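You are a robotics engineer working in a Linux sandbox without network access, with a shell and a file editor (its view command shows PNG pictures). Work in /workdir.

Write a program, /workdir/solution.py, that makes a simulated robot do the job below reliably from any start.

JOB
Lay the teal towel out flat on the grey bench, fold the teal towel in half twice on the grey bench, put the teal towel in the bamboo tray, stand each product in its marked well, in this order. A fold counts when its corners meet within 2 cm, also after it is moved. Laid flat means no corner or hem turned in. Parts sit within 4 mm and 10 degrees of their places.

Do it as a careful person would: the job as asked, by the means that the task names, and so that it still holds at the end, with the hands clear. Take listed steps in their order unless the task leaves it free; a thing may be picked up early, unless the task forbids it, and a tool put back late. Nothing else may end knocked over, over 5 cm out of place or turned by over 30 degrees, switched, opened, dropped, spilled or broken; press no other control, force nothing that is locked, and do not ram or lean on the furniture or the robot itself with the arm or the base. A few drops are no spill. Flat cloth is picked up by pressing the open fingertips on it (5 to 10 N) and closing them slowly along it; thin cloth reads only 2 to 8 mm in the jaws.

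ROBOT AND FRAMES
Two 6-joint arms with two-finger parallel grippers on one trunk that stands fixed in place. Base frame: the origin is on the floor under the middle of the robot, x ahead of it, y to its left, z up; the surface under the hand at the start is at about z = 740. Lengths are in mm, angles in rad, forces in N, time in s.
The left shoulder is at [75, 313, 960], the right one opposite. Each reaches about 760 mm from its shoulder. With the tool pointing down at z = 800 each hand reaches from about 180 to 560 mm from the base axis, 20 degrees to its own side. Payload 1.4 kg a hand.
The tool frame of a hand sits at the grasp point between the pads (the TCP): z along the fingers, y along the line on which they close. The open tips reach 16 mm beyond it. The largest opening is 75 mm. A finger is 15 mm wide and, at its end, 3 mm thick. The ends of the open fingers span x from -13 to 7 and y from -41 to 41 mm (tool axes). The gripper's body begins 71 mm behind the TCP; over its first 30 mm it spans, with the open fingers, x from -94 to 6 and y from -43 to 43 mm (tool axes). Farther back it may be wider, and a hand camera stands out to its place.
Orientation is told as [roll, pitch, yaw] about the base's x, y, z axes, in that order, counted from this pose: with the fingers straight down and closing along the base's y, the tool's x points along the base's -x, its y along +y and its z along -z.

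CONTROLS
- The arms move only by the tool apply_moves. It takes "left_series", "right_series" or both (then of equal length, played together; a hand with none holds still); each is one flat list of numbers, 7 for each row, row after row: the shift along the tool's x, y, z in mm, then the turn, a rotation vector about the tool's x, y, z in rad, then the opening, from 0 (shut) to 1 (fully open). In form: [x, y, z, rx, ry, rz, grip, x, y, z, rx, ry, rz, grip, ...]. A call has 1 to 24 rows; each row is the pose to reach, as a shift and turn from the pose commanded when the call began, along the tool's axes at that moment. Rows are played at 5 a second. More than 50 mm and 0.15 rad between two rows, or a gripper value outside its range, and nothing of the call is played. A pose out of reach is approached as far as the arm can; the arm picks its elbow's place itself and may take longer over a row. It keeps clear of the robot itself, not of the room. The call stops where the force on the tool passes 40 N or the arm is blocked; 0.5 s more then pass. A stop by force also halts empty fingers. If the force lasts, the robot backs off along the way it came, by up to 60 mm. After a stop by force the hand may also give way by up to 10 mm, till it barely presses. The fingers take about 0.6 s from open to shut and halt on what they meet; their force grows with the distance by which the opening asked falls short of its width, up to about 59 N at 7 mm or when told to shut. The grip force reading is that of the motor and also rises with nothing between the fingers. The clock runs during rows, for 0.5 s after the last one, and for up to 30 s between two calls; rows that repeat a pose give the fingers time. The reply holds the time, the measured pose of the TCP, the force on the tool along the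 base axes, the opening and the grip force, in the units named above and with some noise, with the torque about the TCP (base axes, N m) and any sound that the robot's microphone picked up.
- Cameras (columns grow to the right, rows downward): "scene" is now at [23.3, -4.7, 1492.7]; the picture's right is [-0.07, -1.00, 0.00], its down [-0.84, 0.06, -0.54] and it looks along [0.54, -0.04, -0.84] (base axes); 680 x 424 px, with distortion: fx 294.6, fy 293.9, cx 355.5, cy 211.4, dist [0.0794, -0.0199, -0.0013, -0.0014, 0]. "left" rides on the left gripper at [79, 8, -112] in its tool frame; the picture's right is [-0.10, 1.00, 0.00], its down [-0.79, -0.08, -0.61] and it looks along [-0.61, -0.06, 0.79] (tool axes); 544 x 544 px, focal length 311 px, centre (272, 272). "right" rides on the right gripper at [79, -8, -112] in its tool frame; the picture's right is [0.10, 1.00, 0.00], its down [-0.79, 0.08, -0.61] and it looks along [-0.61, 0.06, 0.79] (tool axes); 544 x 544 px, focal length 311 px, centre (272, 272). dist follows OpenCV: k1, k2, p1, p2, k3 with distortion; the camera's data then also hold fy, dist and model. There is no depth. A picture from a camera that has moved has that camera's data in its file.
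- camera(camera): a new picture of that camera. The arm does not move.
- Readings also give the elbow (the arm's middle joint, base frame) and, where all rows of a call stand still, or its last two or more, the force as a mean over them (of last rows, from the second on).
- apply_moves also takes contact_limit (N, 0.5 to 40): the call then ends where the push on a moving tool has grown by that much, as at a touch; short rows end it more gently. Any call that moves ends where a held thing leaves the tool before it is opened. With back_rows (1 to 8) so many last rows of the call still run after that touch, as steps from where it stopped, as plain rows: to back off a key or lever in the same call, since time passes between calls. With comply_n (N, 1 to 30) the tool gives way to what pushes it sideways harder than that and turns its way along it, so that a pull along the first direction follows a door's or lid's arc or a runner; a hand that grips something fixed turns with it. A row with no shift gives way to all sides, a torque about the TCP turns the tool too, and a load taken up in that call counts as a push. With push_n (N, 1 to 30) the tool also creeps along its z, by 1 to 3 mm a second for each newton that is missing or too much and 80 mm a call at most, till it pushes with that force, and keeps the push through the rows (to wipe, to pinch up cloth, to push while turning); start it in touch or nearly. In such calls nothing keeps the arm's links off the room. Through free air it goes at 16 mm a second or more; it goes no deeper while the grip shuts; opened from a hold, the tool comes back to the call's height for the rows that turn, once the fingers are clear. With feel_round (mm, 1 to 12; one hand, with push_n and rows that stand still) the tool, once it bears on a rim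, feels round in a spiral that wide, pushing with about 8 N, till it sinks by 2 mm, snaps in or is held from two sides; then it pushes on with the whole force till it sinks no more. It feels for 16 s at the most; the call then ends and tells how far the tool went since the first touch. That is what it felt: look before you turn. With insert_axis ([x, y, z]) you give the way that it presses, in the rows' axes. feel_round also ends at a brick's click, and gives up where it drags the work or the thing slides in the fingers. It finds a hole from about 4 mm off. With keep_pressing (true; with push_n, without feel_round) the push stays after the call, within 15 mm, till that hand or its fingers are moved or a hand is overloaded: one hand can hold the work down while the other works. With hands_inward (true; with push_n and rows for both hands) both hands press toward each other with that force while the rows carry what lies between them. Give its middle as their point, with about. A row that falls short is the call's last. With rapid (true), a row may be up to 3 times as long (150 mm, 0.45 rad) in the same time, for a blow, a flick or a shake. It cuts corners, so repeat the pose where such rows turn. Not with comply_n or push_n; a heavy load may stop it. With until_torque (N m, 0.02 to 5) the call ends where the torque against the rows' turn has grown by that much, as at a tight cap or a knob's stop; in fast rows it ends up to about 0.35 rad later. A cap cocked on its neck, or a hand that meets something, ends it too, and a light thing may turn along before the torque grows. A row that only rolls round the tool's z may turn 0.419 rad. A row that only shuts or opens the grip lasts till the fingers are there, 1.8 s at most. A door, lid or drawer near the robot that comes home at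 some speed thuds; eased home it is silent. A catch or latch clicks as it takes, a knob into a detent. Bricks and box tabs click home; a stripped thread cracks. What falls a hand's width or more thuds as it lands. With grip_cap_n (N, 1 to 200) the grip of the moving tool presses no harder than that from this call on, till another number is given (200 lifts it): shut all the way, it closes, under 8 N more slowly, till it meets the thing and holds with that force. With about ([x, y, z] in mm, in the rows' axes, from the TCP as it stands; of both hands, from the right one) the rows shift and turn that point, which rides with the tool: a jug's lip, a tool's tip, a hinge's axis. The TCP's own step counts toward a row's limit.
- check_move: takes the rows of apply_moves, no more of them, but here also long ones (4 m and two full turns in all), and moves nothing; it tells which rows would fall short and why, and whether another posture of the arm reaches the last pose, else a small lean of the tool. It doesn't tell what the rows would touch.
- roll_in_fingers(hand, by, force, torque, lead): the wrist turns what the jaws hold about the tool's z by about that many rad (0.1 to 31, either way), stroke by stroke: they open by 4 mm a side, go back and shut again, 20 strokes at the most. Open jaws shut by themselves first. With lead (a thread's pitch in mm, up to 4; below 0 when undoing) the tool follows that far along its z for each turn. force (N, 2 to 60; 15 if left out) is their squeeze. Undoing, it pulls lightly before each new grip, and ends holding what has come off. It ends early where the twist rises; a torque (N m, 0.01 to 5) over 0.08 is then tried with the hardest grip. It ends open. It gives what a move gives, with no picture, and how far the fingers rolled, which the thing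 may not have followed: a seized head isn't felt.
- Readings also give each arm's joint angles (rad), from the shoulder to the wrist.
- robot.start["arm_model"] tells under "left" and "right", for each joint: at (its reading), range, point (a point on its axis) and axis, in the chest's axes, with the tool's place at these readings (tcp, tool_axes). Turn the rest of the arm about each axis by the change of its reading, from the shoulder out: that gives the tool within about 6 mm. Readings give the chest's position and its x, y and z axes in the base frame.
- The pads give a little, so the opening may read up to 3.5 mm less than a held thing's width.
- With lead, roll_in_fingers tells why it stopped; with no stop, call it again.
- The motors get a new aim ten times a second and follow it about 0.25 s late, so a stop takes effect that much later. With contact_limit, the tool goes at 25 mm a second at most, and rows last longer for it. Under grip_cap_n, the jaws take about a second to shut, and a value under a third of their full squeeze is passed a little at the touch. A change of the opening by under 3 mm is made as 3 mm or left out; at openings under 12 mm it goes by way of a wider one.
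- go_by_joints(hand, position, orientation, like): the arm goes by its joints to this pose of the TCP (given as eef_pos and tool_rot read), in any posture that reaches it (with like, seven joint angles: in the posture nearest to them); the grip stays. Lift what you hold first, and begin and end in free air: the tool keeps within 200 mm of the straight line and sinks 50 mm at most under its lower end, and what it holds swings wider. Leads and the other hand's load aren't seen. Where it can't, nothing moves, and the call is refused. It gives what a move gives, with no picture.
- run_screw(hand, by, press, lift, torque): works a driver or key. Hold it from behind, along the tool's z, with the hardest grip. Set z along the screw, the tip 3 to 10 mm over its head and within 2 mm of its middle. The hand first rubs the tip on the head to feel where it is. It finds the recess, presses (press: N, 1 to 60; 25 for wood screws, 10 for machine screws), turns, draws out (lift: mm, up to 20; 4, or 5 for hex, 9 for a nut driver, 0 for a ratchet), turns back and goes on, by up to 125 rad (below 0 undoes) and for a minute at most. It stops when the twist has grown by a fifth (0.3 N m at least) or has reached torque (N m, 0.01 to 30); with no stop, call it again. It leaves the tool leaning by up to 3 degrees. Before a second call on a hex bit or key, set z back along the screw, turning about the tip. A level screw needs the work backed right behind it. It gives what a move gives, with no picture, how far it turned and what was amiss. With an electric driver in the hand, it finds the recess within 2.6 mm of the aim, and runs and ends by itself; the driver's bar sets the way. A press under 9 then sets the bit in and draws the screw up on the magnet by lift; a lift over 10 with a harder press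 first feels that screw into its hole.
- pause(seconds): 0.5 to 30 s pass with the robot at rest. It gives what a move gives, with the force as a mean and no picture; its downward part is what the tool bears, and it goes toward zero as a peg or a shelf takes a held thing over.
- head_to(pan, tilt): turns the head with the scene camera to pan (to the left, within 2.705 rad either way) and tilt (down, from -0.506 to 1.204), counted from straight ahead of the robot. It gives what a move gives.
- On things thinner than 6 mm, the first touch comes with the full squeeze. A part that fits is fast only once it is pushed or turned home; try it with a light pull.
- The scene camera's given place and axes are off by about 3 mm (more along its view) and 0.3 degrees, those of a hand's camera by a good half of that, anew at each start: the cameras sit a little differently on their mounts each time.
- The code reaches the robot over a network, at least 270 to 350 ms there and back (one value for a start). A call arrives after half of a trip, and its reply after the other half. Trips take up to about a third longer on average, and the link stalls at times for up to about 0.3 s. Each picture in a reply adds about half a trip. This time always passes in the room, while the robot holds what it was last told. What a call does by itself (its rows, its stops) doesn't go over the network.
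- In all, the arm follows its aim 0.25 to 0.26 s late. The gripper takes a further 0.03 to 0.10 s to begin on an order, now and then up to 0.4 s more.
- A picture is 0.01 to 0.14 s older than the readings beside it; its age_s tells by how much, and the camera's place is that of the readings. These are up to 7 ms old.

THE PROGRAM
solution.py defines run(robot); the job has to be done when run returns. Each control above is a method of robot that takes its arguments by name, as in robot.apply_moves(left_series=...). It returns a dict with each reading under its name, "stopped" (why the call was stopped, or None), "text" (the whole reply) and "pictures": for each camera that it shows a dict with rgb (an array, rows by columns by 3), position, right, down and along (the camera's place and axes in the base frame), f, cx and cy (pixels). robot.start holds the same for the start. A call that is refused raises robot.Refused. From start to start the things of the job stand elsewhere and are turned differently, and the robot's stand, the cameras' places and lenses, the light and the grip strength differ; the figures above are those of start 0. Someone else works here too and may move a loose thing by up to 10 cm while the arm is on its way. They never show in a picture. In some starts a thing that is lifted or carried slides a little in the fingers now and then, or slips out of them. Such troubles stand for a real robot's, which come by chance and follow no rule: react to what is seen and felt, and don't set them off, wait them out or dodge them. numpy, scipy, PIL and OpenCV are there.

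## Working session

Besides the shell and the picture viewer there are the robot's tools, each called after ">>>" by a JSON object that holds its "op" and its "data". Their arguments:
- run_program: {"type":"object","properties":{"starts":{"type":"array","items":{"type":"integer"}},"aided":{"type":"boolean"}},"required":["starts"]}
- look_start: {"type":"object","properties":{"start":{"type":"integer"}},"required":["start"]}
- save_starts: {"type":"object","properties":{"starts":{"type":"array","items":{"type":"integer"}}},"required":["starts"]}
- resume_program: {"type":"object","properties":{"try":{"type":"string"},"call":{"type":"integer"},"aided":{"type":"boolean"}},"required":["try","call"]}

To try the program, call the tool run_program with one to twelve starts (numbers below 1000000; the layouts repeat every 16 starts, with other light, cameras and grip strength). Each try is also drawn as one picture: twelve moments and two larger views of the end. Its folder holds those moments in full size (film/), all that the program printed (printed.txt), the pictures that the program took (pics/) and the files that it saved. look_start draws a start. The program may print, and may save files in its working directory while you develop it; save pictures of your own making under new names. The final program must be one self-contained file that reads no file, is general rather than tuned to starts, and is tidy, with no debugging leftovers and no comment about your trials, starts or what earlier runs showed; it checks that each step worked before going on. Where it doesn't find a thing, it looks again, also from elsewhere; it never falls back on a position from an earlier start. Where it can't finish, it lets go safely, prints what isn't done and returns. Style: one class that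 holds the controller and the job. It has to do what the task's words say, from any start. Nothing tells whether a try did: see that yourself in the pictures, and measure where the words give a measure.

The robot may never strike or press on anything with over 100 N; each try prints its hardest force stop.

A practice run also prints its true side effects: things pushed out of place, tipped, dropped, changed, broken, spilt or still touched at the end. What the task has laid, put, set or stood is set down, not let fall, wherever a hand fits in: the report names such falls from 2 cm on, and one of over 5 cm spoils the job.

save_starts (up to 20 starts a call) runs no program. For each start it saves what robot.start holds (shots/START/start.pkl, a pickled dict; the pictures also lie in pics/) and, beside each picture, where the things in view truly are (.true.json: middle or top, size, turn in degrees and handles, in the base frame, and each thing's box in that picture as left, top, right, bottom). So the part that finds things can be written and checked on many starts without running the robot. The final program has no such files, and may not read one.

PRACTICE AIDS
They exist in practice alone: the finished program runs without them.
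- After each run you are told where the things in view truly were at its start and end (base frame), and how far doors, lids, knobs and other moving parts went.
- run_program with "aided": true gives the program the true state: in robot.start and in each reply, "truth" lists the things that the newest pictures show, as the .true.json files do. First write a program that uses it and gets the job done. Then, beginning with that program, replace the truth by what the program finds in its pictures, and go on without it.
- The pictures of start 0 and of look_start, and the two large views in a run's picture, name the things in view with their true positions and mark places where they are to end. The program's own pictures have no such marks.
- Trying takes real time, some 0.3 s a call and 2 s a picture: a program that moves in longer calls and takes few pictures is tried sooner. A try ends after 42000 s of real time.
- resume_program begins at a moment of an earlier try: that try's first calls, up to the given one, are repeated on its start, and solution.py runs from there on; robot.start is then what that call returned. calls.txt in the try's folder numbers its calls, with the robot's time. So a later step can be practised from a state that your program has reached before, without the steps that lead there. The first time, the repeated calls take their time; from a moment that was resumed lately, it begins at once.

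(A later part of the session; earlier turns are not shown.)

```bash
cd /workdir; wc -l src/*; cat src/a_head.py src/b_arm.py
```

```text
  316 src/a_head.py
  165 src/b_arm.py
  289 src/c_see.py
  103 src/d_towel.py
  137 src/d_wares.py
  325 src/e_cloth.py
   64 src/f_wares.py
  225 src/g_place.py
  103 src/h_job.py
 1727 total
"""Lay the towel flat, fold it twice, put it in the tray and stand the products in the caddy.

Lengths are in mm and angles in degrees, unless a name or comment says otherwise. A pose is a pair
(position, rotation matrix) in the base frame. The job thinks in true poses: the arms' joint offsets
are measured with the cameras first, and every command and reading is corrected for them.
"""
from contextlib import suppress
from functools import cache
from itertools import product

import cv2
import numpy as np
from scipy.ndimage import gaussian_filter1d, minimum_filter1d
from scipy.spatial.transform import Rotation

HANDS = ("left", "right")
SIDE = {"left": 1, "right": -1}
UP = np.array([0.0, 0.0, 1.0])
TOOL_DOWN = np.diag([-1.0, 1.0, -1.0])
TIP = 16.0          # the fingertips reach this far beyond the TCP
OPEN = 75.0
BENCH = 740.0
CLOTH = 745.0       # the top of one layer of towel
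SAFE = 912.0        # from this height a hand and what it holds pass over the tallest product
DECK = (155, 865)   # the robot's own deck ends at this x and this z
TOWEL = 315.0
CADDY_TOP = 760.0
WELL_FLOOR = 747.0
WOOD = np.array([0.80, 0.56, 0.31])  # colours are relative to the bench's grey

# Balls (x, y, z, radius) in the tool frame that cover the camera, the wrist and the gripper's body.
BALLS = np.array([[92, 0, -115, 20], [-44, 0, -166, 42], [-44, 0, -110, 42],
                  [-5, 28, -80, 18], [-5, -28, -80, 18], [-85, 28, -80, 18], [-85, -28, -80, 18]])

# By the number of layers: where a corner is pinched (along and across), the opening, the fingers' roll, how much
# that grows as they close, and their least tilt.
PINCHES = {1: (19, 16, 42, 5, 0, 0), 2: (13, 21, 54, 10, 20, 35), 4: (18, 76, 66, 14, 22, 0)}
# By the number of layers and the hand: how far short of the near corner the hand lets go, and how far inwards.
# The first fold is laid a little askew, as the outer layer loses that much on its longer way round the second,
# and a little over, as the lowest layer falls behind when the stack is drawn into the tray.
FOLDS = {1: {"right": (26, -10), "left": (31, 7)}, 2: {"right": (27, -1), "left": (27, -14)}}
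NEAT = 22.5         # corners that meet within 2 cm look at most this far apart, with the cloth's thickness
ATTEMPTS = 5

SPINS = range(-180, 180, 20)  # the grasps that are considered for a product
TILTS = (0, 10, 20, 30, 35, 40, 45, 50, 55, 60)
ANY_TILTS = range(-130, 131, 10)
TIGHT = -10         # the least clearance of a grasp that is tried
NUDGES = ((0, 0), (-1.2, 0), (1.5, 0), (0, 0), (-3, 0), (3, 0), (0, 1.5), (0, -1.5))  # ahead and aside, try by try
GRIP = 30           # N
# The hand camera's views of things near the left arm and far from it: distance, yaw, tilt and roll.
NEAR_VIEWS = [(260, 70, 20, 0), (260, 0, 20, 0), (260, -70, 20, 0)]
FAR_VIEWS = [(280, -60, 20, 30), (340, 0, 35, 0), (280, 60, 20, -30)]

# Each product's radius and height, the radius of its cap and the cap's colour.
SHAPES = {
    "cleanser": (16, 88, 11.2, (1.15, 1.10, 1.05)),
    "toner": (14, 80, 9.8, (1.15, 0.60, 0.80)),
    "serum": (12, 66, 8.4, (1.00, 0.48, 0.16)),
    "mask": (21, 42, 20.7, (0.42, 0.90, 0.58)),
    "cream": (18, 40, 17.7, (0.60, 0.38, 0.80)),
    "eye gel": (9.5, 56, 6.6, (0.33, 0.53, 0.85)),
}

# Each product's well in the caddy's frame (x, y, radius) and the colour of the well's label.
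WELLS = {
    "cleanser": (-64, 38.3, 17.2, (1.12, 1.06, 1.00)),
    "toner": (0, 38.3, 15.2, (0.95, 0.42, 0.52)),
    "serum": (64, 38.3, 13.2, (0.95, 0.40, 0.12)),
    "mask": (-64, -23.9, 22.2, (0.35, 0.75, 0.45)),
    "cream": (0, -23.9, 19.2, (0.60, 0.37, 0.72)),
    "eye gel": (64, -23.9, 10.7, (0.30, 0.45, 0.75)),
}


# ------------------------------------------------------------------ geometry

def heading(angle):
    return np.array([np.cos(np.radians(angle)), np.sin(np.radians(angle)), 0.0])


def bearing(v):
    return np.degrees(np.arctan2(v[1], v[0]))


def unit(v):
    return v / np.maximum(np.linalg.norm(v, axis=-1, keepdims=True), 1e-9)


def at_height(p, z):
    return np.array([p[0], p[1], z], float)


def turn(vector):
    return Rotation.from_rotvec(vector).as_matrix()


def rotvec(R):
    return Rotation.from_matrix(R).as_rotvec()


def halfway(R, S):
    return turn(rotvec(S @ R.T) / 2) @ R


def swing(a, b):
    """The least rotation that takes the direction a to b."""
    return turn(unit(np.cross(a, b)) * np.arccos(np.clip(unit(a) @ unit(b), -1, 1)))


def wrapped(angle):
    return (angle + 180) % 360 - 180


def squared(angle):
    """The angle from the nearest of the base's axes."""
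    return (angle + 45) % 90 - 45


def facing(yaw=0.0, tilt=0.0, roll=0.0):
    """A tool orientation. With a positive tilt the fingers point towards yaw, away from the camera."""
    return Rotation.from_euler("ZYX", [yaw, -tilt, roll], degrees=True).as_matrix() @ TOOL_DOWN


def leaning(R, towards, angle):
    """R with the fingers swung by angle towards a bearing."""
    return turn(np.radians(angle) * heading(towards - 90)) @ R


def by_tips(p, R):
    """The pose that puts the middle of the fingertips at p."""
    return np.asarray(p, float) - TIP * R[:, 2], R


def in_base(tool, held):
    """A product's pose in the base frame, from the tool's pose and its own in the tool's frame."""
    p, R = tool
    return np.r_[p + R @ held[:3], R @ held[3:]]


def in_tool(tool, pose):
    p, R = tool
    return np.r_[(pose[:3] - p) @ R, pose[3:] @ R]


def arm_base(hand):
    return np.array([60.0, 300.0 * SIDE[hand], 960.0])


def arm_joints(hand, p, R):
    """A point on each joint's axis, the axes, the share of each of the arm's ten errors (six offsets and
    four gains) in each joint's angle, and the angle that is left to the nearest joint limit."""
    base = arm_base(hand)
    wrist = p - 166.5 * R[:, 2] - 44.3 * R[:, 0]
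    out = heading(bearing(wrist - base))
    across = np.cross(UP, out)
    pitch = np.arctan2(R[:, 2] @ out, R[2, 2]) % (2 * np.pi)
    link = out * np.sin(pitch) + UP * np.cos(pitch)
    shoulder, knuckle = base + 20 * out, wrist - 73.8 * link
    span = knuckle - shoulder
    bend = np.arccos(np.clip((span @ span - 264 ** 2 - 252.2 ** 2) / (2 * 264 * 252.2), -1, 1))
    lift = np.arctan2(span @ out, span[2]) - np.arctan2(252.2 * np.sin(bend), 264 + 252.2 * np.cos(bend))
    elbow = shoulder + 264 * (out * np.sin(lift) + UP * np.cos(lift))
    normal = np.cross(across, link)
    roll = np.arctan2(R[:, 0] @ np.cross(R[:, 2], normal), R[:, 0] @ normal)
    spare = min(1.536 - abs(pitch - lift - bend - 0.24), 2.06 - abs(roll), 2.8 - bend,
                (510 - np.linalg.norm(span)) / 150)
    gains = np.eye(6, 4) * [np.arctan2(out[1], out[0]), lift - 0.6, bend - 1.5, pitch - lift - bend - 0.8]
    return (np.array([base, shoulder, elbow, knuckle, wrist, wrist]),
            np.array([UP, across, across, across, -normal, R[:, 2]]), np.c_[np.eye(6), gains], np.degrees(spare))


def wrist_balls(hand, p, R):
    """Balls (x, y, z, radius) that cover the hand, the wrist and its motors."""
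    pivots, axes, _, _ = arm_joints(hand, p, R)
    return np.r_[np.c_[BALLS[:, :3] @ R.T + p, BALLS[:, 3]],
                 [[*(pivots[4] + 72 * axes[4]), 40], [*pivots[3], 45], [*(0.7 * pivots[3] + 0.3 * pivots[2]), 40]]]


def hand_balls(opening):
    """Balls (x, y, z, radius) in the tool frame that cover the hand closely; the fingers' ends come first."""
    fingers = [(x, side * (opening / 2 + y), z, 2) for z, thick, back in
               ((15, 2, -7), (0, 6, -22), (-16, 11, -40), (-32, 17, -59), (-50, 25, -80), (-70, 25, -80))
               for side in (-1, 1) for x in (5, back / 2, back) for y in (1, thick)]
    body = [(x, y, z, 12) for x in (-6, -44, -82) for y in (-31, -10, 10, 31) for z in (-83, -105)]
    return np.r_[fingers, body, [(x, 0, -108, 12) for x in (15, 35, 55)], BALLS[:3]]


def project(view, points):
    """Pixels of points; points behind the camera land far outside the picture."""
    x, y, z = np.moveaxis((np.asarray(points, float) - view["eye"]) @ view["axes"], -1, 0)
    x, y = (np.where(z > 10, v / np.maximum(z, 10), 9).clip(-2, 2) for v in (x, y))
    k1, k2, p1, p2 = view["dist"][:4]
    r = x * x + y * y
    s = 1 + k1 * r + k2 * r * np.minimum(r, 2.5)
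    return np.stack([x * s + 2 * p1 * x * y + p2 * (r + 2 * x * x),
                     y * s + 2 * p2 * x * y + p1 * (r + 2 * y * y)], -1) * view["focal"] + view["centre"]


def locate(view, pixels, z):
    """The points at height z that show at these pixels."""
    aim = (np.asarray(pixels, float) - view["centre"]) / view["focal"]
    ray = aim.copy()
    for _ in range(8):
        points = view["eye"] + 100 * np.concatenate([ray, np.ones_like(ray[..., :1])], -1) @ view["axes"].T
        ray += aim - (project(view, points) - view["centre"]) / view["focal"]
    rays = points - view["eye"]
    return view["eye"] + rays * ((z - view["eye"][2]) / np.minimum(rays[..., 2], -1e-6))[..., None]


def sample(image, pixels, outside=0):
    """Image values at an array of pixels with two leading dimensions."""
    return cv2.remap(image, pixels.astype("f4"), None, cv2.INTER_LINEAR, borderValue=(outside,) * 3)


def ground(x0, x1, y0, y1, z, step):
    """A level grid of points: its columns run along x and its rows along y."""
    x, y = np.meshgrid(np.arange(x0, x1, step), np.arange(y0, y1, step))
    return np.dstack([x, y, np.full(x.shape, z)]).astype(float)


def placed(pose, points):
    """Points of a thing's own frame in the base frame; its pose is (x, y, yaw)."""
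    return np.asarray(points, float) @ turn(np.radians(pose[2]) * UP).T + at_height(pose, 0)


# ------------------------------------------------------------------ edge models
# An edge model is a list of (candidates, normal, contrast, coarse). Of the candidate points the one that lies
# outermost in a picture makes the edge; contrast weighs the colour step that is met going along the normal.

def box_edges(half, profile, contrast, spacing, margin, coarse=True, centre=(0, 0), sides=(0, 90, 180, 270)):
    edges = []
    for angle in sides:
        normal, along = heading(angle), heading(angle + 90)
        reach, length = abs(normal[:2] @ half), abs(along[:2] @ half) - margin
        for t in np.linspace(-length, length, max(3, int(2 * length / spacing))):
            points = [at_height(centre, z) + (reach + out) * normal + t * along for out, z in profile]
            edges.append(((points * 3)[:3], normal, contrast, coarse))
    return edges


def caddy_edges():
    edges = box_edges((100, 65), [(0, BENCH), (0, CADDY_TOP)], (-0.6, 0, 1), 8, 6)
    for x, y, radius, colour in WELLS.values():
        for normal in map(heading, range(0, 360, 12)):
            edges.append(([(x, y, CADDY_TOP) + radius * normal] * 3, normal, (1, 0.7, 0.3), False))
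        edges += box_edges((25.2, 5.8), [(0, CADDY_TOP)], unit(WOOD - colour), 6, 3, False, (x, label_row(y)))
    return edges


def label_row(well_y):
    return 13.8 if well_y > 0 else -54.9


def product_model(name):
    """A product as seen from the side, with x across, y towards the camera and z along its axis from its middle:
    points on its edges, the edges' directions, the end face that each needs in view, and points in its cap."""
    radius, height, cap, _ = SHAPES[name]
    top = height / 2
    edges = [((side * (radius if z < top - 21 else cap), 0, z), UP, 0)
             for side in (-1, 1) for z in np.r_[np.linspace(5 - top, top - 24, 5), top - 13, top - 5]]
    for angle in range(15, 360, 30):
        edges.append((cap * heading(angle) + top * UP, heading(angle + 90), angle > 180))
    for angle in range(30, 360, 60):
        edges.append(((radius - 0.7) * heading(angle) - top * UP, heading(angle + 90), -(angle > 180)))
    inside = [(x * cap, y * cap, top + z) for x, y, z in ((0, 0.3, -2), (-0.6, 0, -4), (0.6, 0, -4), (0, 1, -8))]
    return *(np.array(column, float) for column in zip(*edges)), np.array(inside)


def product_outline(name, pose, eye):
    """Points on a product's exact outline as seen from the eye, the outline's normals there, and each point's
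    part: 0 for the sides, 1 for the foot and 2 for the cap's end."""
    radius, height, cap, _ = SHAPES[name]
    axis = unit(pose[3:])
    across = unit(np.cross(eye - pose[:3], axis))
    towards = np.cross(axis, across)
    z = np.r_[3:height - 24:2, height - 11:height - 1:2][:, None]
    r = np.where(z < height - 24, radius, cap)
    sine = (r / ((eye - pose[:3]) @ towards)).clip(0, 1)
    normals = [sine * towards + side * np.sqrt(1 - sine ** 2) * across for side in (-1, 1)]
    points = [pose[:3] + (z - height / 2) * axis + r * normal for normal in normals]
    angles = np.radians(np.arange(4, 360, 8))[:, None]
    out = np.cos(angles) * across + np.sin(angles) * towards
    for end, r, rounding in ((-axis, radius, 2.0), (axis, cap, 0.8)):
        rim = pose[:3] + (height / 2 - rounding) * end + (r - rounding) * out
        outermost = ((eye - rim) * out).sum(1) * ((eye - rim) @ end) < 0
        normal = unit(np.cross(np.cross(axis, out), eye - rim))
        normal *= np.sign((normal * (out + end)).sum(1, keepdims=True))
        points.append((rim + rounding * normal)[outermost])
        normals.append(normal[outermost])
    return np.concatenate(points), np.concatenate(normals), np.repeat([0, 0, 1, 2], list(map(len, points)))


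def underside(name, poses):
    """The height of a product's lowest point."""
    x, y, z = unit(poses[..., 3:]).T
    return poses[..., 2] - SHAPES[name][1] / 2 * abs(z) - SHAPES[name][0] * np.hypot(x, y)


def righted(pose):
    """A product's pose, made upright if it nearly is."""
    return np.r_[pose[:3], UP] if pose[5] > 0.99 else pose


def chroma(rgb):
    log = np.log(np.asarray(rgb, "f4") + 0.06)
    return log - log.mean(-1, keepdims=True)


EDGES = {name: [np.array(column) for column in zip(*edges)] for name, edges in {
    "bench": box_edges((425, 596), [(0, BENCH)], (-0.3, -0.3, -0.3), 12, 15),
    "tray": box_edges((120, 120), [(0, BENCH), (0, BENCH + 20), (-2, BENCH + 22)], (-0.6, 0, 1), 8, 16),
    "caddy": caddy_edges(),
}.items()}
FURNITURE = list(EDGES)


class Unfinished(Exception):
    """A step of the job can't be completed."""


class Job:
    """The controller of the two arms and the job that it does."""

    def __init__(self, robot):
        self.robot = robot
        self.reading = robot.start
        self.errors = {hand: np.zeros(10) for hand in HANDS}  # of the joints' readings, see arm_joints
        self.mounts = {camera: np.zeros(6) for camera in HANDS + ("scene",)}
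        self.sent = {hand: self.read_pose(hand) for hand in HANDS}  # the commanded poses, in the readings' terms
        self.opening = {hand: OPEN for hand in HANDS}
        self.things = {}    # name: (x, y, yaw)
        self.products = {}  # name: middle and axis, as last seen
        self.stood = set()  # the products that are in their wells
        self.head = robot.start["head pan, tilt"]
        self.taken_at = None  # where the left hand can set down the product that it holds
        self.lane = 0.0     # y of the middle of the free strip of bench in front of the robot

    # -------------------------------------------------------------- poses

    def read_pose(self, hand):
        angles = self.reading[hand + "_tool_rot"]
        return np.array(self.reading[hand + "_eef_pos"]), Rotation.from_euler("xyz", angles).as_matrix() @ TOOL_DOWN

    def true_pose(self, hand, p, R):
        """Where the tool truly is when it reads as (p, R)."""
        pivots, axes, shares, _ = arm_joints(hand, p, R)
        for pivot, twist in zip(pivots[::-1], turn(axes * (shares @ self.errors[hand])[:, None])[::-1]):
            p, R = pivot + twist @ (p - pivot), twist @ R
        return p, R

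    def as_read(self, hand, p, R):
        """How the tool reads when it truly is at (p, R)."""
        read_p, read_R = p, R
        for _ in range(4):
            true_p, true_R = self.true_pose(hand, read_p, read_R)
            read_p, read_R = read_p + p - true_p, turn(rotvec(R @ true_R.T @ read_R))
        return read_p, read_R

    def pose(self, hand):
        return self.true_pose(hand, *self.read_pose(hand))

    def aim(self, hand, shift=(0, 0, 0)):
        """The commanded pose, shifted."""
        p, R = self.true_pose(hand, *self.sent[hand])
        return p + shift, R

    def tips(self, hand):
        p, R = self.pose(hand)
        return p + TIP * R[:, 2]

    def gap(self, hand):
        return self.reading[hand + "_finger_gap"]

    def room(self, hand, p, R):
        """How well a pose keeps clear of the joint limits, the robot's deck and the bench; below zero it doesn't."""
        balls, radii = BALLS[:, :3] @ R.T + p, BALLS[:, 3]
        deck = np.maximum(balls[:, 0] - DECK[0], balls[:, 2] - DECK[1]) - radii
        return min(arm_joints(hand, *self.as_read(hand, p, R))[3], deck.min() / 2, (balls[:, 2] - radii - BENCH).min())

    def eased(self, hand, tips, R):
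        """The pose with the fingertips at tips and, of the orientations near R that have room, the nearest."""
        out = bearing(np.asarray(tips) - arm_base(hand))
        best = (-np.inf, None)
        for twist, lean in sorted(product((0, 6, -6, 12, -12, 20, -20), (0, 7, -7, 14, -14, 21, 28, 36, 45)),
                                  key=np.linalg.norm):
            pose = by_tips(tips, leaning(turn(np.radians(twist) * UP) @ R, out, lean))
            room = self.room(hand, *pose)
            if room > 3:
                return pose
            best = max(best, (room, pose), key=lambda option: option[0])
        return best[1]

    def station(self, spots):
        """Poses for the hands' (fingertips, orientation): eased, and leaning inwards if the wrists would meet."""
        for lean in range(0, 36, 5):
            middle = np.mean([tips for tips, _ in spots.values()], 0)
            poses = {hand: self.eased(hand, tips, leaning(R, bearing(middle - tips), lean))
                     for hand, (tips, R) in spots.items()}
            if len(poses) == 1:
                break
            a, b = (wrist_balls(hand, *self.as_read(hand, *pose)) for hand, pose in poses.items())
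            if (np.linalg.norm(a[:, None, :3] - b[:, :3], axis=2) - a[:, 3:] - b[:, 3]).min() > 35:
                break
        return poses

    # -------------------------------------------------------------- moving

    def play(self, rows, **options):
        """Play each hand's rows of (position, rotation, opening in mm). Tells whether they all ran."""
        for first in range(0, len(next(iter(rows.values()))), 24):
            series = {}
            for hand, own in rows.items():
                origin, frame = self.sent[hand]
                numbers = series[hand + "_series"] = []
                for p, R, self.opening[hand] in own[first:first + 24]:
                    p, R = self.sent[hand] = self.as_read(hand, p, R)
                    numbers += np.r_[(p - origin) @ frame, rotvec(frame.T @ R), self.opening[hand] / OPEN].tolist()
            self.reading = self.robot.apply_moves(**series, **options)
            ran = not self.reading["stopped"] and "out of reach" not in self.reading["text"]
            if not ran or "push_n" in options:
                self.sent.update({hand: self.read_pose(hand) for hand in rows})
            if not ran:
                return False
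        return True

    def move(self, paths, step=40, opening=None, rest=1, **options):
        """Move the hands together, each through its list of poses, in rows of at most step mm."""
        rows = {hand: [self.aim(hand)] for hand in paths}
        for poses in zip(*paths.values()):
            legs = {hand: (*rows[hand][-1], p - rows[hand][-1][0], rotvec(R @ rows[hand][-1][1].T))
                    for hand, (p, R) in zip(paths, poses)}
            count = 1 + int(max(max(np.linalg.norm(shift) / step, np.linalg.norm(twist) / 0.13)
                                for _, _, shift, twist in legs.values()))
            for hand, (p, R, shift, twist) in legs.items():
                rows[hand] += [(p + shift * i / count, turn(twist * i / count) @ R) for i in range(1, count + 1)]
        return self.play({hand: [(*pose, self.opening[hand] if opening is None else opening)
                                 for pose in own[1:] + own[-1:] * rest] for hand, own in rows.items()}, **options)

    def shift(self, hands, by, **options):
        return self.move({hand: [self.aim(hand, by)] for hand in hands}, **options)

    def carry(self, stations, **options):
        """Move through stations, each the (fingertips, orientation) of every hand that moves."""
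        poses = [self.station(spots) for spots in stations]
        return self.move({hand: [pose[hand] for pose in poses] for hand in poses[0]}, **options)

    def travel(self, poses, **options):
        """Take the hands to these poses by a way that passes over everything on the bench. Where the arms are
        stopped, they back away from the robot and from each other and try again."""
        for _ in range(3):
            stations = [{} for _ in range(6)]
            for hand, (p, R) in poses.items():
                start, start_R = self.aim(hand)
                start, end = start + TIP * start_R[:, 2], p + TIP * R[:, 2]
                middle_R = halfway(start_R, R)
                if np.linalg.norm(rotvec(R @ start_R.T)) > 2:  # the short way round may pass the wrist's stop
                    middle_R = facing(bearing((start + end) / 2 - arm_base(hand)), 20)
                turns = start_R, halfway(start_R, middle_R), middle_R, halfway(middle_R, R), R
                for station, tips, own_R in zip(stations, np.linspace(start, end, 5), turns):
                    station[hand] = at_height(tips, max(tips[2], SAFE - TIP)), own_R
                stations[-1][hand] = end, R
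            self.carry(stations, **options)
            off = max(np.linalg.norm(self.tips(hand) - tips) for hand, (tips, _) in stations[-1].items())
            if 12 < off < 35:
                self.sent.update({hand: self.read_pose(hand) for hand in poses})
                self.carry(stations[-1:], **options)
            if off < 35:
                return True
            for hand in poses:
                ahead = np.clip(340 - self.pose(hand)[0][0], -30, 45)
                self.shift([hand], (ahead, 15 * SIDE[hand], 25), step=15)
        return False

    def park(self, hands=HANDS):
        """Move the hands out of the scene camera's view of the bench."""
        places = {hand: np.array([260, 470 * SIDE[hand], 960]) for hand in hands}
        poses = {hand: (p, facing()) for hand, p in places.items() if np.linalg.norm(self.pose(hand)[0] - p) > 20}
        if poses:
            self.travel(poses, step=46)
```

```bash
cd /workdir; cat src/c_see.py src/d_towel.py
```

```text
    # -------------------------------------------------------------- pictures

    def look(self, camera):
        """A new picture, white-balanced on the bench, with the camera's true place."""
        picture = self.robot.camera(camera=camera)["pictures"][camera]
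        view = {
            "camera": camera,
            "given": (np.array(picture["position"], float),
                      np.array([picture[axis] for axis in ("right", "down", "along")], float).T),
            "focal": np.array([picture["f"], picture.get("fy", picture["f"])]),
            "centre": np.array([picture["cx"], picture["cy"]]) - 0.5,
            "dist": picture.get("dist", [0] * 5),
            "slack": np.zeros(6),
        }
        rgb = np.asarray(picture["rgb"], "f4")
        clear = np.ones(rgb.shape[:2], "u1")
        if camera in HANDS:
            view["read"] = self.read_pose(camera)
        self.aim_camera(view)
        for hand in HANDS:
            for part in self.arm_parts(hand, hand == camera):
                if hand == camera or ((part - view["eye"]) @ view["axes"][:, 2]).min() > 20:
                    cv2.fillConvexPoly(clear, cv2.convexHull(project(view, part).astype("i4")), 0)
        view["clear"] = clear.astype("f4")
        pixels = project(view, ground(200, 900, -500, 500, BENCH, 8))
        colours = sample(rgb, pixels)[sample(view["clear"], pixels) > 0.99]
        if len(colours) < 20:
            colours = rgb.reshape(-1, 3)
        darkest = colours.min(1)
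        view["rgb"] = rgb / np.median(colours[darkest >= 0.8 * np.percentile(darkest, 95)], 0).clip(20)
        return view

    def overlook(self):
        """A picture of the whole bench with the hands out of the way."""
        self.park()
        return self.look("scene")

    def arm_parts(self, hand, own_view):
        """Points whose convex hulls cover the arm; for its own camera only the gripper."""
        p, R = self.pose(hand)
        half = self.gap(hand) / 2
        parts = [[(x, y, z) for x in (12, -96) for y in (-46, 46) for z in (-66, -130)]]
        for side in (-1, 1):
            parts.append([(x, side * (half + y), 17) for x in (6, -8) for y in (-2, 4)]
                         + [(x, side * (half + y), z) for x in (12, -82) for y in (-2, 27) for z in (-48, -72)])
        parts = [np.array(part) @ R.T + p for part in parts]
        if not own_view:
            joints = [*arm_joints(hand, p, R)[0][1:5], R @ [-44, 0, -110] + p]
            links = [(*pair, 48) for pair in zip(joints, joints[1:])] + [(joints[3], R @ [92, 0, -115] + p, 24)]
            ball = unit(np.indices((3, 3, 3)).reshape(3, -1).T - 1.0)
            parts += [np.r_[a + radius * ball, b + radius * ball] for a, b, radius in links]
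        return parts

    def aim_camera(self, view):
        """Set the view's eye and axes from its given place and the calibration, and for a hand its true pose."""
        eye, axes = view["given"]
        camera = view["camera"]
        mount = self.mounts[camera]
        if camera in HANDS:
            p, R = view["read"]
            true_p, true_R = self.true_pose(camera, p, R)
            eye, axes = true_p + true_R @ R.T @ (eye - p), true_R @ R.T @ axes
        view["eye"] = eye + axes @ mount[:3] + view["slack"][:3]
        view["axes"] = turn(view["slack"][3:]) @ axes @ turn(mount[3:])
        if camera in HANDS:
            twist = turn(view["slack"][3:])
            view["tool"] = eye + view["slack"][:3] + twist @ (true_p - eye), twist @ true_R

    # -------------------------------------------------------------- fitting edge models to pictures

    def trace(self, view, spots, across, span, contrast=None):
        """Search span pixels to each side of these spots for an edge with the given contrast, or with any. Gives
        the edges' pixels, their strengths (0 where there is none), and where the spot is in plain view."""
        step = max(0.5, span / 20)
        offsets = np.arange(-span - 3 * step, span + 3.1 * step, step)
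        pixels = spots[:, None] + offsets[:, None] * across[:, None]
        if ("light", step) not in view:
            view["light", step] = cv2.GaussianBlur(view["rgb"] ** 2, (0, 0), 1.4 * step)
        light = sample(view["light", step], pixels)
        clear = sample(view["clear"], pixels) > 0.99
        rise = (light[:, 4:] - light[:, :-4]) * (clear[:, 4:] & clear[:, :-4])[..., None]
        if contrast is None:
            weight = 0.7 / (light[:, 5:-1] + light[:, 1:-5] + 0.03)
            steps = [np.linalg.norm(weight * part, axis=2) for part in (rise[:, :-2], rise[:, 1:-1], rise[:, 2:])]
        else:
            steps = [(contrast[:, None] * part).sum(2) for part in (rise[:, :-2], rise[:, 1:-1], rise[:, 2:])]
        before, peak, after = steps
        offsets, rows = offsets[3:-3], np.arange(len(spots))
        strong = (peak >= before) & (peak > after) & (peak > 0.05) & (before > 0) & (after > 0)
        best = (strong * np.minimum(peak, 0.6 if contrast is None else 0.3) * (1 - 0.5 * (offsets / span) ** 2)).argmax(1)
        before, peak, after = before[rows, best], peak[rows, best], after[rows, best]
        shift = offsets[best] + step / 2 * (before - after) / np.minimum(before - 2 * peak + after, -1e-6)
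        visible = clear[:, len(offsets) // 2 + 3]
        return spots + shift[:, None] * across, peak * (strong[rows, best] & visible), visible

    def match_edges(self, view, name, span):
        """Search for a thing's expected edges; gives points, pixels and directions, and how many are in view."""
        candidates, normals, contrast, coarse = EDGES[name]
        if view["camera"] == "scene":
            span = min(span, 4)
        pose = self.things[name]
        candidates, normals = placed(pose, candidates), placed((0, 0, pose[2]), normals)
        spots = project(view, candidates)
        along = project(view, candidates[:, 0] + 0.1 * np.cross(UP, normals)) - spots[:, 0]
        across = unit(along[:, ::-1] * [1, -1])
        across *= np.sign(((project(view, candidates[:, 0] + 0.1 * normals) - spots[:, 0]) * across).sum(1))[:, None]
        outermost = np.arange(len(spots)), (spots * across[:, None]).sum(2).argmax(1)
        pixels, strength, visible = self.trace(view, spots[outermost], across, span, contrast)
        visible &= coarse | (span <= 8)
        if name == "bench" and view["camera"] == "scene":
            visible &= normals[:, 0] > -0.5  # the robot's own deck hides the near edge
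        found = visible & (strength > 0)
        return candidates[outermost][found], pixels[found], across[found], visible.sum()

    def fit(self, views, names, spans, calibrate=(), still=False, slack=1.0):
        """Fit the named things' edges to the views, by moving the things (unless they are still), each view's
        camera within its slack, and the cameras to calibrate. Gives each view's share of edges that match."""
        hands = [hand for hand in HANDS if hand in calibrate]
        blocks = {name: (self.things[name], np.array([30, 30, 10]) * (1e-5 if still else 1)) for name in names}
        for i, view in enumerate(views):
            blocks[i] = view["slack"], slack * np.repeat([1, 0.003], 3)
        for camera in calibrate:
            blocks["mount", camera] = self.mounts[camera], np.repeat([1.2, 0.002] if camera in HANDS else [2, 0.003], 3)
        for hand in hands:
            blocks["joints", hand] = self.errors[hand], [0.02, 0.05, 0.06, 0.07, 0.04, 0.04] + [0.015] * 4
        ends = np.cumsum([len(values) for values, _ in blocks.values()])
        columns = {key: slice(end - len(blocks[key][0]), end) for key, end in zip(blocks, ends)}
        prior = np.diag(1 / np.concatenate([sigma for _, sigma in blocks.values()]) ** 2)
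        for hand in hands:  # the joints' errors mostly cancel out at the fingertips
            p = np.array([400, 300 * SIDE[hand], 780])
            pivots, axes, shares, _ = arm_joints(hand, p, facing())
            shift = np.cross(axes, p - pivots).T @ shares / 5
            prior[columns["joints", hand], columns["joints", hand]] += shift.T @ shift
        counts = np.zeros((len(views), len(names), 2))
        for span in spans:
            matches = {(i, name): self.match_edges(view, name, span) for i, view in enumerate(views) for name in names}
            for _ in range(3):
                system = prior.copy()
                slope = prior @ np.concatenate([values * (key not in names) for key, (values, _) in blocks.items()])
                steps = {name: self.things[name].copy() for name in names}
                for (i, name), (points, pixels, across, visible) in matches.items():
                    error, rows = self.edge_errors(views[i], i, name, points, pixels, across, calibrate)
                    jacobian = np.zeros((len(error), len(prior)))
                    for key, part in rows.items():
                        jacobian[:, columns[key]] = part
                    weight = (1 + (error / (0.3 * span)) ** 2) ** -2 / (0.6 * span) ** 2
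                    system += jacobian.T @ (jacobian * weight[:, None])
                    slope += jacobian.T @ (weight * error)
                    counts[i, names.index(name)] = (abs(error) < 1).sum(), visible
                change = np.linalg.solve(system, -slope)
                for key, (values, _) in blocks.items():
                    values += change[columns[key]]
                for view in views:
                    self.aim_camera(view)
                for (i, name), (points, *rest) in matches.items():
                    own = placed((0, 0, -steps[name][2]), points - at_height(steps[name], 0))
                    matches[i, name] = placed(self.things[name], own), *rest
        return counts[..., 0].sum(1) / np.maximum(counts[..., 1].sum(1), 40)

    def lock_on(self, view, names):
        """A first guess at an arm's errors: of several tries, the one whose edges fit its picture best."""
        hand, best = view["camera"], (-1, None)
        for pitch in np.radians([0, -3, 3]):
            for side in np.radians([0, -2.5, 2.5]):
                self.errors[hand][:] = np.r_[-0.45 * side, 0.7 * pitch, -0.9 * pitch, 1.2 * pitch, side, np.zeros(5)]
                self.mounts[hand][:] = view["slack"][:] = 0
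                self.aim_camera(view)
                share = self.fit([view], names, (24, 14, 8, 5, 3), [hand], still=True)[0]
                if share > best[0]:
                    best = share, self.errors[hand].copy()
        self.errors[hand][:] = best[1]
        self.mounts[hand][:] = view["slack"][:] = 0
        self.aim_camera(view)
        return best[0]

    def edge_errors(self, view, index, name, points, pixels, across, calibrate):
        """How far the points lie from their edges, in pixels, and how that changes with each block of unknowns."""
        error, *nudged = (((project(view, points + d) - pixels) * across).sum(1)
                          for d in np.vstack([np.zeros(3), 0.01 * np.eye(3)]))
        push = (np.array(nudged) - error).T / 0.01
        twist = np.cross(points - view["eye"], push)
        spin = np.radians(np.cross(points - at_height(self.things[name], 0), push)[:, 2])
        rows = {name: np.c_[push[:, :2], spin], index: -np.c_[push, twist]}
        camera = view["camera"]
        if camera in calibrate:
            rows["mount", camera] = -np.c_[push @ view["axes"], twist @ view["axes"]]
            if camera in HANDS:
                pivots, axes, shares, _ = arm_joints(camera, *view["read"])
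                rows["joints", camera] = -(np.cross(points[:, None] - pivots, push[:, None]) * axes).sum(2) @ shares
        return error, rows

    # -------------------------------------------------------------- finding the furniture

    def find_bench(self, view):
        """The bench's pose, from its far edge and its two side edges."""
        grid = ground(450, 1400, -1000, 1000, BENCH, 4)
        grey = sample(view["rgb"], project(view, grid)).min(2) > 0.5
        grey = cv2.morphologyEx(grey.astype("u1"), cv2.MORPH_OPEN, np.ones((9, 9)))
        outline = max(cv2.findContours(grey, cv2.RETR_EXTERNAL, cv2.CHAIN_APPROX_NONE)[0], key=cv2.contourArea)[:, 0]
        outline = grid[outline[:, 1], outline[:, 0]]
        best = (0, None)
        for yaw in np.arange(-20, 20.5, 0.5):
            x, y, _ = placed((0, 0, -yaw), outline).T
            xs, ys = np.arange(400, 800, 4), np.arange(-300, 300, 4)
            far = (abs(x - 425 - xs[:, None]) < 8).sum(1)
            sides = (abs(abs(y - ys[:, None]) - 595) < 8).sum(1)
            if far.max() + sides.max() > best[0]:
                centre = placed((0, 0, yaw), [xs[far.argmax()], ys[sides.argmax()], 0])
                best = far.max() + sides.max(), np.array([centre[0], centre[1], yaw])
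        return best[1]

    def find_wooden(self, view, name):
        """The pose of the tray or the caddy that fits a level view of the bench best, near the last one if any."""
        scale = 0.4

        def detail(rgb):
            log = np.log(rgb.astype("f4") + 0.06)
            layers = np.dstack([log.mean(2), 1.5 * (log[..., 0] - log[..., 1]), 1.5 * (log[..., 2] - log[..., 1])])
            wide = 12 if name == "caddy" else 30
            return cv2.GaussianBlur(layers, (0, 0), 2 * scale) - cv2.GaussianBlur(layers, (0, 0), wide * scale)

        size = 270 if name == "caddy" else 370
        window = (100, 1000, -750, 650)
        if name in self.things:
            window = self.things[name][[0, 0, 1, 1]] + np.array([-1, 1, -1, 1]) * (size / 2 + 115)
        grid = ground(*window, CADDY_TOP, 1 / scale)
        level = detail(sample(view["rgb"], project(view, grid), 0.8))
        patch = ground(-size / 2, size / 2, -size / 2, size / 2, 0, 1 / scale)
        best = (-1, None)
        for yaw in range(0, 360 if name == "caddy" else 90, 5):
            x, y, _ = np.moveaxis(placed((0, 0, -yaw), patch), -1, 0)
            model = np.full(patch.shape, 0.9)
            model[(abs(x) < 100) & (abs(y) < 65) if name == "caddy" else np.maximum(abs(x), abs(y)) < 120] = WOOD
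            for well_x, well_y, radius, colour in WELLS.values() if name == "caddy" else ():
                model[np.hypot(x - well_x, y - well_y) < radius] = WOOD / 2
                model[(abs(x - well_x) < 25.5) & (abs(y - label_row(well_y)) < 6)] = colour
            _, score, _, (column, row) = cv2.minMaxLoc(cv2.matchTemplate(level, detail(model), cv2.TM_CCORR_NORMED))
            if score > best[0]:
                best = score, np.array([*(grid[row, column, :2] + size / 2), yaw], float)
        return best[1]

    # -------------------------------------------------------------- calibrating

    def viewpoint(self, hand, target, distance, yaw=0, tilt=20, roll=0):
        """A pose from which the hand's camera sees the target clear of the fingers; yaw counts from the arm."""
        R = facing(bearing(target - arm_base(hand)) + yaw, tilt, roll)
        return target - R @ (distance * np.array([-0.22, 0, 0.975]) + [79, 8 * SIDE[hand], -112]), R

    def survey(self, names=("tray", "caddy")):
        """Find the tray or the caddy in the scene camera's picture, if need be with the head turned aside."""
        def fits(name):
            return name in self.things and self.fit([view], [name], (4, 4, 2))[0] > 0.45

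        pan, tilt = self.head
        known = {name: pose.copy() for name, pose in self.things.items()}
        for aside in (0, 0.3, -0.3):
            if aside:
                self.reading = self.robot.head_to(pan=pan + aside, tilt=tilt)
            view = self.overlook()
            if "bench" not in self.things:
                known["bench"] = self.things["bench"] = self.find_bench(view)
            for name in names:
                if not fits(name):
                    self.things[name] = self.find_wooden(view, name)
            missing = [name for name in names if not fits(name)]
            if not missing:
                break
            self.things = {name: pose.copy() for name, pose in known.items()}
        if aside:
            self.reading = self.robot.head_to(pan=pan, tilt=tilt)
        if missing:
            raise Unfinished(f"the {missing[0]} isn't to be seen")
        return view

    def calibrate(self):
        """Measure both arms' errors and the cameras' mounts from a few pictures of the furniture."""
        views = [self.survey()]
        self.fit(views, FURNITURE, (4, 4, 2))
        targets = {"left": at_height(self.things["caddy"], 760), "right": at_height(self.things["tray"], 760)}
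        angles = {"left": [(340, 0, 35, 0), (280, -60, 20, 30), (280, 60, 20, -30)],
                  "right": [(330, 0, 10, 0), (300, 80, 10, -20), (320, -40, 20, 20)]}
        for i in range(3):
            self.travel({hand: self.viewpoint(hand, targets[hand], *angles[hand][i]) for hand in HANDS})
            for hand in HANDS:
                views.append(self.look(hand))
                if i == 0:
                    self.lock_on(views[-1], FURNITURE)
        return self.fit(views, FURNITURE, (14, 8, 5, 3, 2, 2), HANDS + ("scene",))

    # -------------------------------------------------------------- seeing the towel

    def towel_outline(self, view, z=CLOTH - 1, folded=False):
        """The towel's outline at height z, anticlockwise in steps of 1 mm, and which of it is in plain view."""
        light = cv2.GaussianBlur(view["rgb"], (0, 0), 0.7) ** 2
        grid = ground(160, 900, -680, 520, z, 1.0)
        pixels = project(view, grid)
        red, green, blue = np.moveaxis(sample(light, pixels), -1, 0)
        clear = sample(view["clear"], pixels) > 0.99
        teal, sheen = ((green > ratio * red + 0.01) & (blue > 0.53 * green) & (blue < 1.4 * green) & clear
                       for ratio in (1.75, 1.2 if folded else 1.75))
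        teal = cv2.morphologyEx(teal.astype("u1"), cv2.MORPH_OPEN, np.ones((3, 3)))
        teal = cv2.morphologyEx(teal, cv2.MORPH_CLOSE, np.ones((41, 41))) & sheen  # cloth seen aslant looks pale
        outlines = cv2.findContours(teal, cv2.RETR_EXTERNAL, cv2.CHAIN_APPROX_NONE)[0]
        if not outlines or max(map(cv2.contourArea, outlines)) < 400:
            return None, None
        cells = max(outlines, key=cv2.contourArea)[::-1, 0]
        plain = cv2.erode(clear.astype("u1"), np.ones((7, 7)))[cells[:, 1], cells[:, 0]]
        points = gaussian_filter1d(grid[cells[:, 1], cells[:, 0]], 1.5, axis=0, mode="wrap")
        run = np.r_[0, np.linalg.norm(np.diff(points, axis=0), axis=1).cumsum()]
        steps = np.arange(0, run[-1])
        return np.array([np.interp(steps, run, column) for column in points.T]).T, np.interp(steps, run, plain) > 0.5

    def towel_corners(self, view, z=CLOTH - 1, folded=False):
        """The outline's corners as (point, inward bearing, merit), the most like a free corner of the towel first."""
        outline, plain = self.towel_outline(view, z, folded)
        if outline is None:
            return []
        ahead, behind = (unit(np.roll(outline, n, 0) - outline) for n in (-18, 18))
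        bend = np.degrees(np.arctan2(np.cross(ahead, behind)[:, 2], (ahead * behind).sum(1))) % 360
        corners = []
        for i in np.flatnonzero((bend == minimum_filter1d(bend, 25, mode="wrap")) & (bend < 140)):
            sides, lengths = [], []
            for way in (1, -1):
                index = (i + way * np.arange(5, 70)) % len(outline)
                seen = outline[index[:np.r_[plain[index], False].argmin()]]
                if len(seen) >= 10:
                    middle = seen[:20].mean(0)
                    along = np.linalg.svd(seen[:20] - middle)[2][0]
                    along *= np.sign(along @ (middle - outline[i]))
                    sides.append((middle, along))
                    lengths.append(np.r_[abs(np.cross(along, seen - middle)[:, 2]) < 3, False].argmin())
            if len(sides) == 2:
                (a, u), (b, v) = sides
                angle = (bearing(v) - bearing(u)) % 360
                point = a + u * np.cross(b - a, v)[2] / np.cross(u, v)[2] if 30 < angle < 150 else outline[i]
                blunt = np.linalg.norm(outline - point, axis=1).min()
                merit = min(lengths) / 2 - 0.7 * max(0, abs(angle - 90) - 8) - 5 * max(0, blunt - 3)
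                corners.append((point if blunt < 8 else outline[i], bearing(u) + angle / 2, merit))
        return sorted(corners, key=lambda corner: -corner[2])

    def towel_quad(self, view, layers=1):
        """The outline's four outermost points (near right, far right, far left, near left), the lengths of the
        sides that start at them, and the outline's share of the open towel's area."""
        outline, _ = self.towel_outline(view, BENCH + 4 * min(layers, 3))
        if outline is None:
            raise Unfinished("the towel isn't to be seen")
        angle = squared(cv2.minAreaRect(outline[:, :2].astype("f4"))[2])
        quad = np.array([outline[(outline @ heading(angle + a)).argmax()] for a in (-135, -45, 45, 135)])
        sides = np.linalg.norm(quad - np.roll(quad, -1, 0), axis=1)
        return quad, sides, cv2.contourArea(outline[:, :2].astype("f4")) / TOWEL ** 2

    def towel_end(self, view, near, outward, across, height):
        """Where the towel's side, seen from beside it, ends in the outward direction; None if not near the point.
        The end is measured in a plane that faces the camera, so that its height matters little."""
        outline, plain = self.towel_outline(view, BENCH + 2, True)
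        if outline is None:
            return None
        axes, origin = np.array([outward, across, UP]), at_height(near, BENCH)
        points, eye = (outline - origin) @ axes.T, axes @ (view["eye"] - origin)
        end = 0
        for window in (70, 32):
            side = points[abs(points[:, 0] - end + window) < window / 2, 1].min(initial=99)
            sight = np.array([0, side - eye[1], height - eye[2]])
            profile = eye + (points - eye) * ((sight @ sight) / ((points - eye) @ sight))[:, None]
            reach = np.where(np.hypot(profile[:, 1] - side, profile[:, 2] - height) < 16, profile[:, 0], -999)
            end = reach.max()
        return near + end * outward + side * across if np.hypot(end, side) < 60 and plain[reach.argmax()] else None


    def corner_spread(self, view, quad, index):
        """How far apart the layers' corners lie at one corner of the folded towel, from a view straight down on it:
        the widest distance among the outline's corners there and the corner of the top layer."""
        grid = ground(-100, 35, -100, 35, 0, 0.5)
        points = quad[index] + grid[..., :2] @ unit(quad[index] - quad[[index - 1, index - 3]])
        log = cv2.GaussianBlur(np.log(sample(view["rgb"], project(view, points)) + 0.03), (0, 0), 1.3)
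        red, green, blue = np.moveaxis(log, -1, 0)
        teal = (green - red > 0.12) & (green - blue < 0.4) & (green - blue > -0.25)
        teal = cv2.morphologyEx(teal.astype("u1"), cv2.MORPH_OPEN, np.ones((3, 3)))
        if not teal[:60, :60].any():
            return np.inf
        gx, gy = (cv2.Sobel(green - cv2.GaussianBlur(green, (0, 0), 3), -1, i, 1 - i) for i in (1, 0))
        lines = np.linalg.norm(cv2.GaussianBlur(np.dstack([gx * gx - gy * gy, 2 * gx * gy]), (0, 0), 2), axis=2)
        plain = cv2.distanceTransform(teal & (lines < 9 * np.median(lines[teal > 0])), cv2.DIST_L2, 5) > 8.5
        faces, pieces = (cv2.connectedComponents(mask.astype("u1"))[1] for mask in (plain, teal))
        top, whole = (grid[labels == np.bincount(labels[:60, :60].ravel(), minlength=2)[1:].argmax() + 1]
                      for labels in (faces, pieces))
        if not len(top):
            return np.inf
        ends = np.array([whole[(whole @ heading(angle)).argmax()] for angle in range(-5, 96, 5)])
        sharp = (np.linalg.norm(ends[2:] - ends[:-2], axis=1) < 4) & (ends[1:-1].min(1) > -50)
        corners = np.r_[ends[1:-1][sharp], [top[(top @ heading(45)).argmax()] + (6, 6, 0)]]
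        return np.linalg.norm(corners[:, None] - corners, axis=2).max()
```

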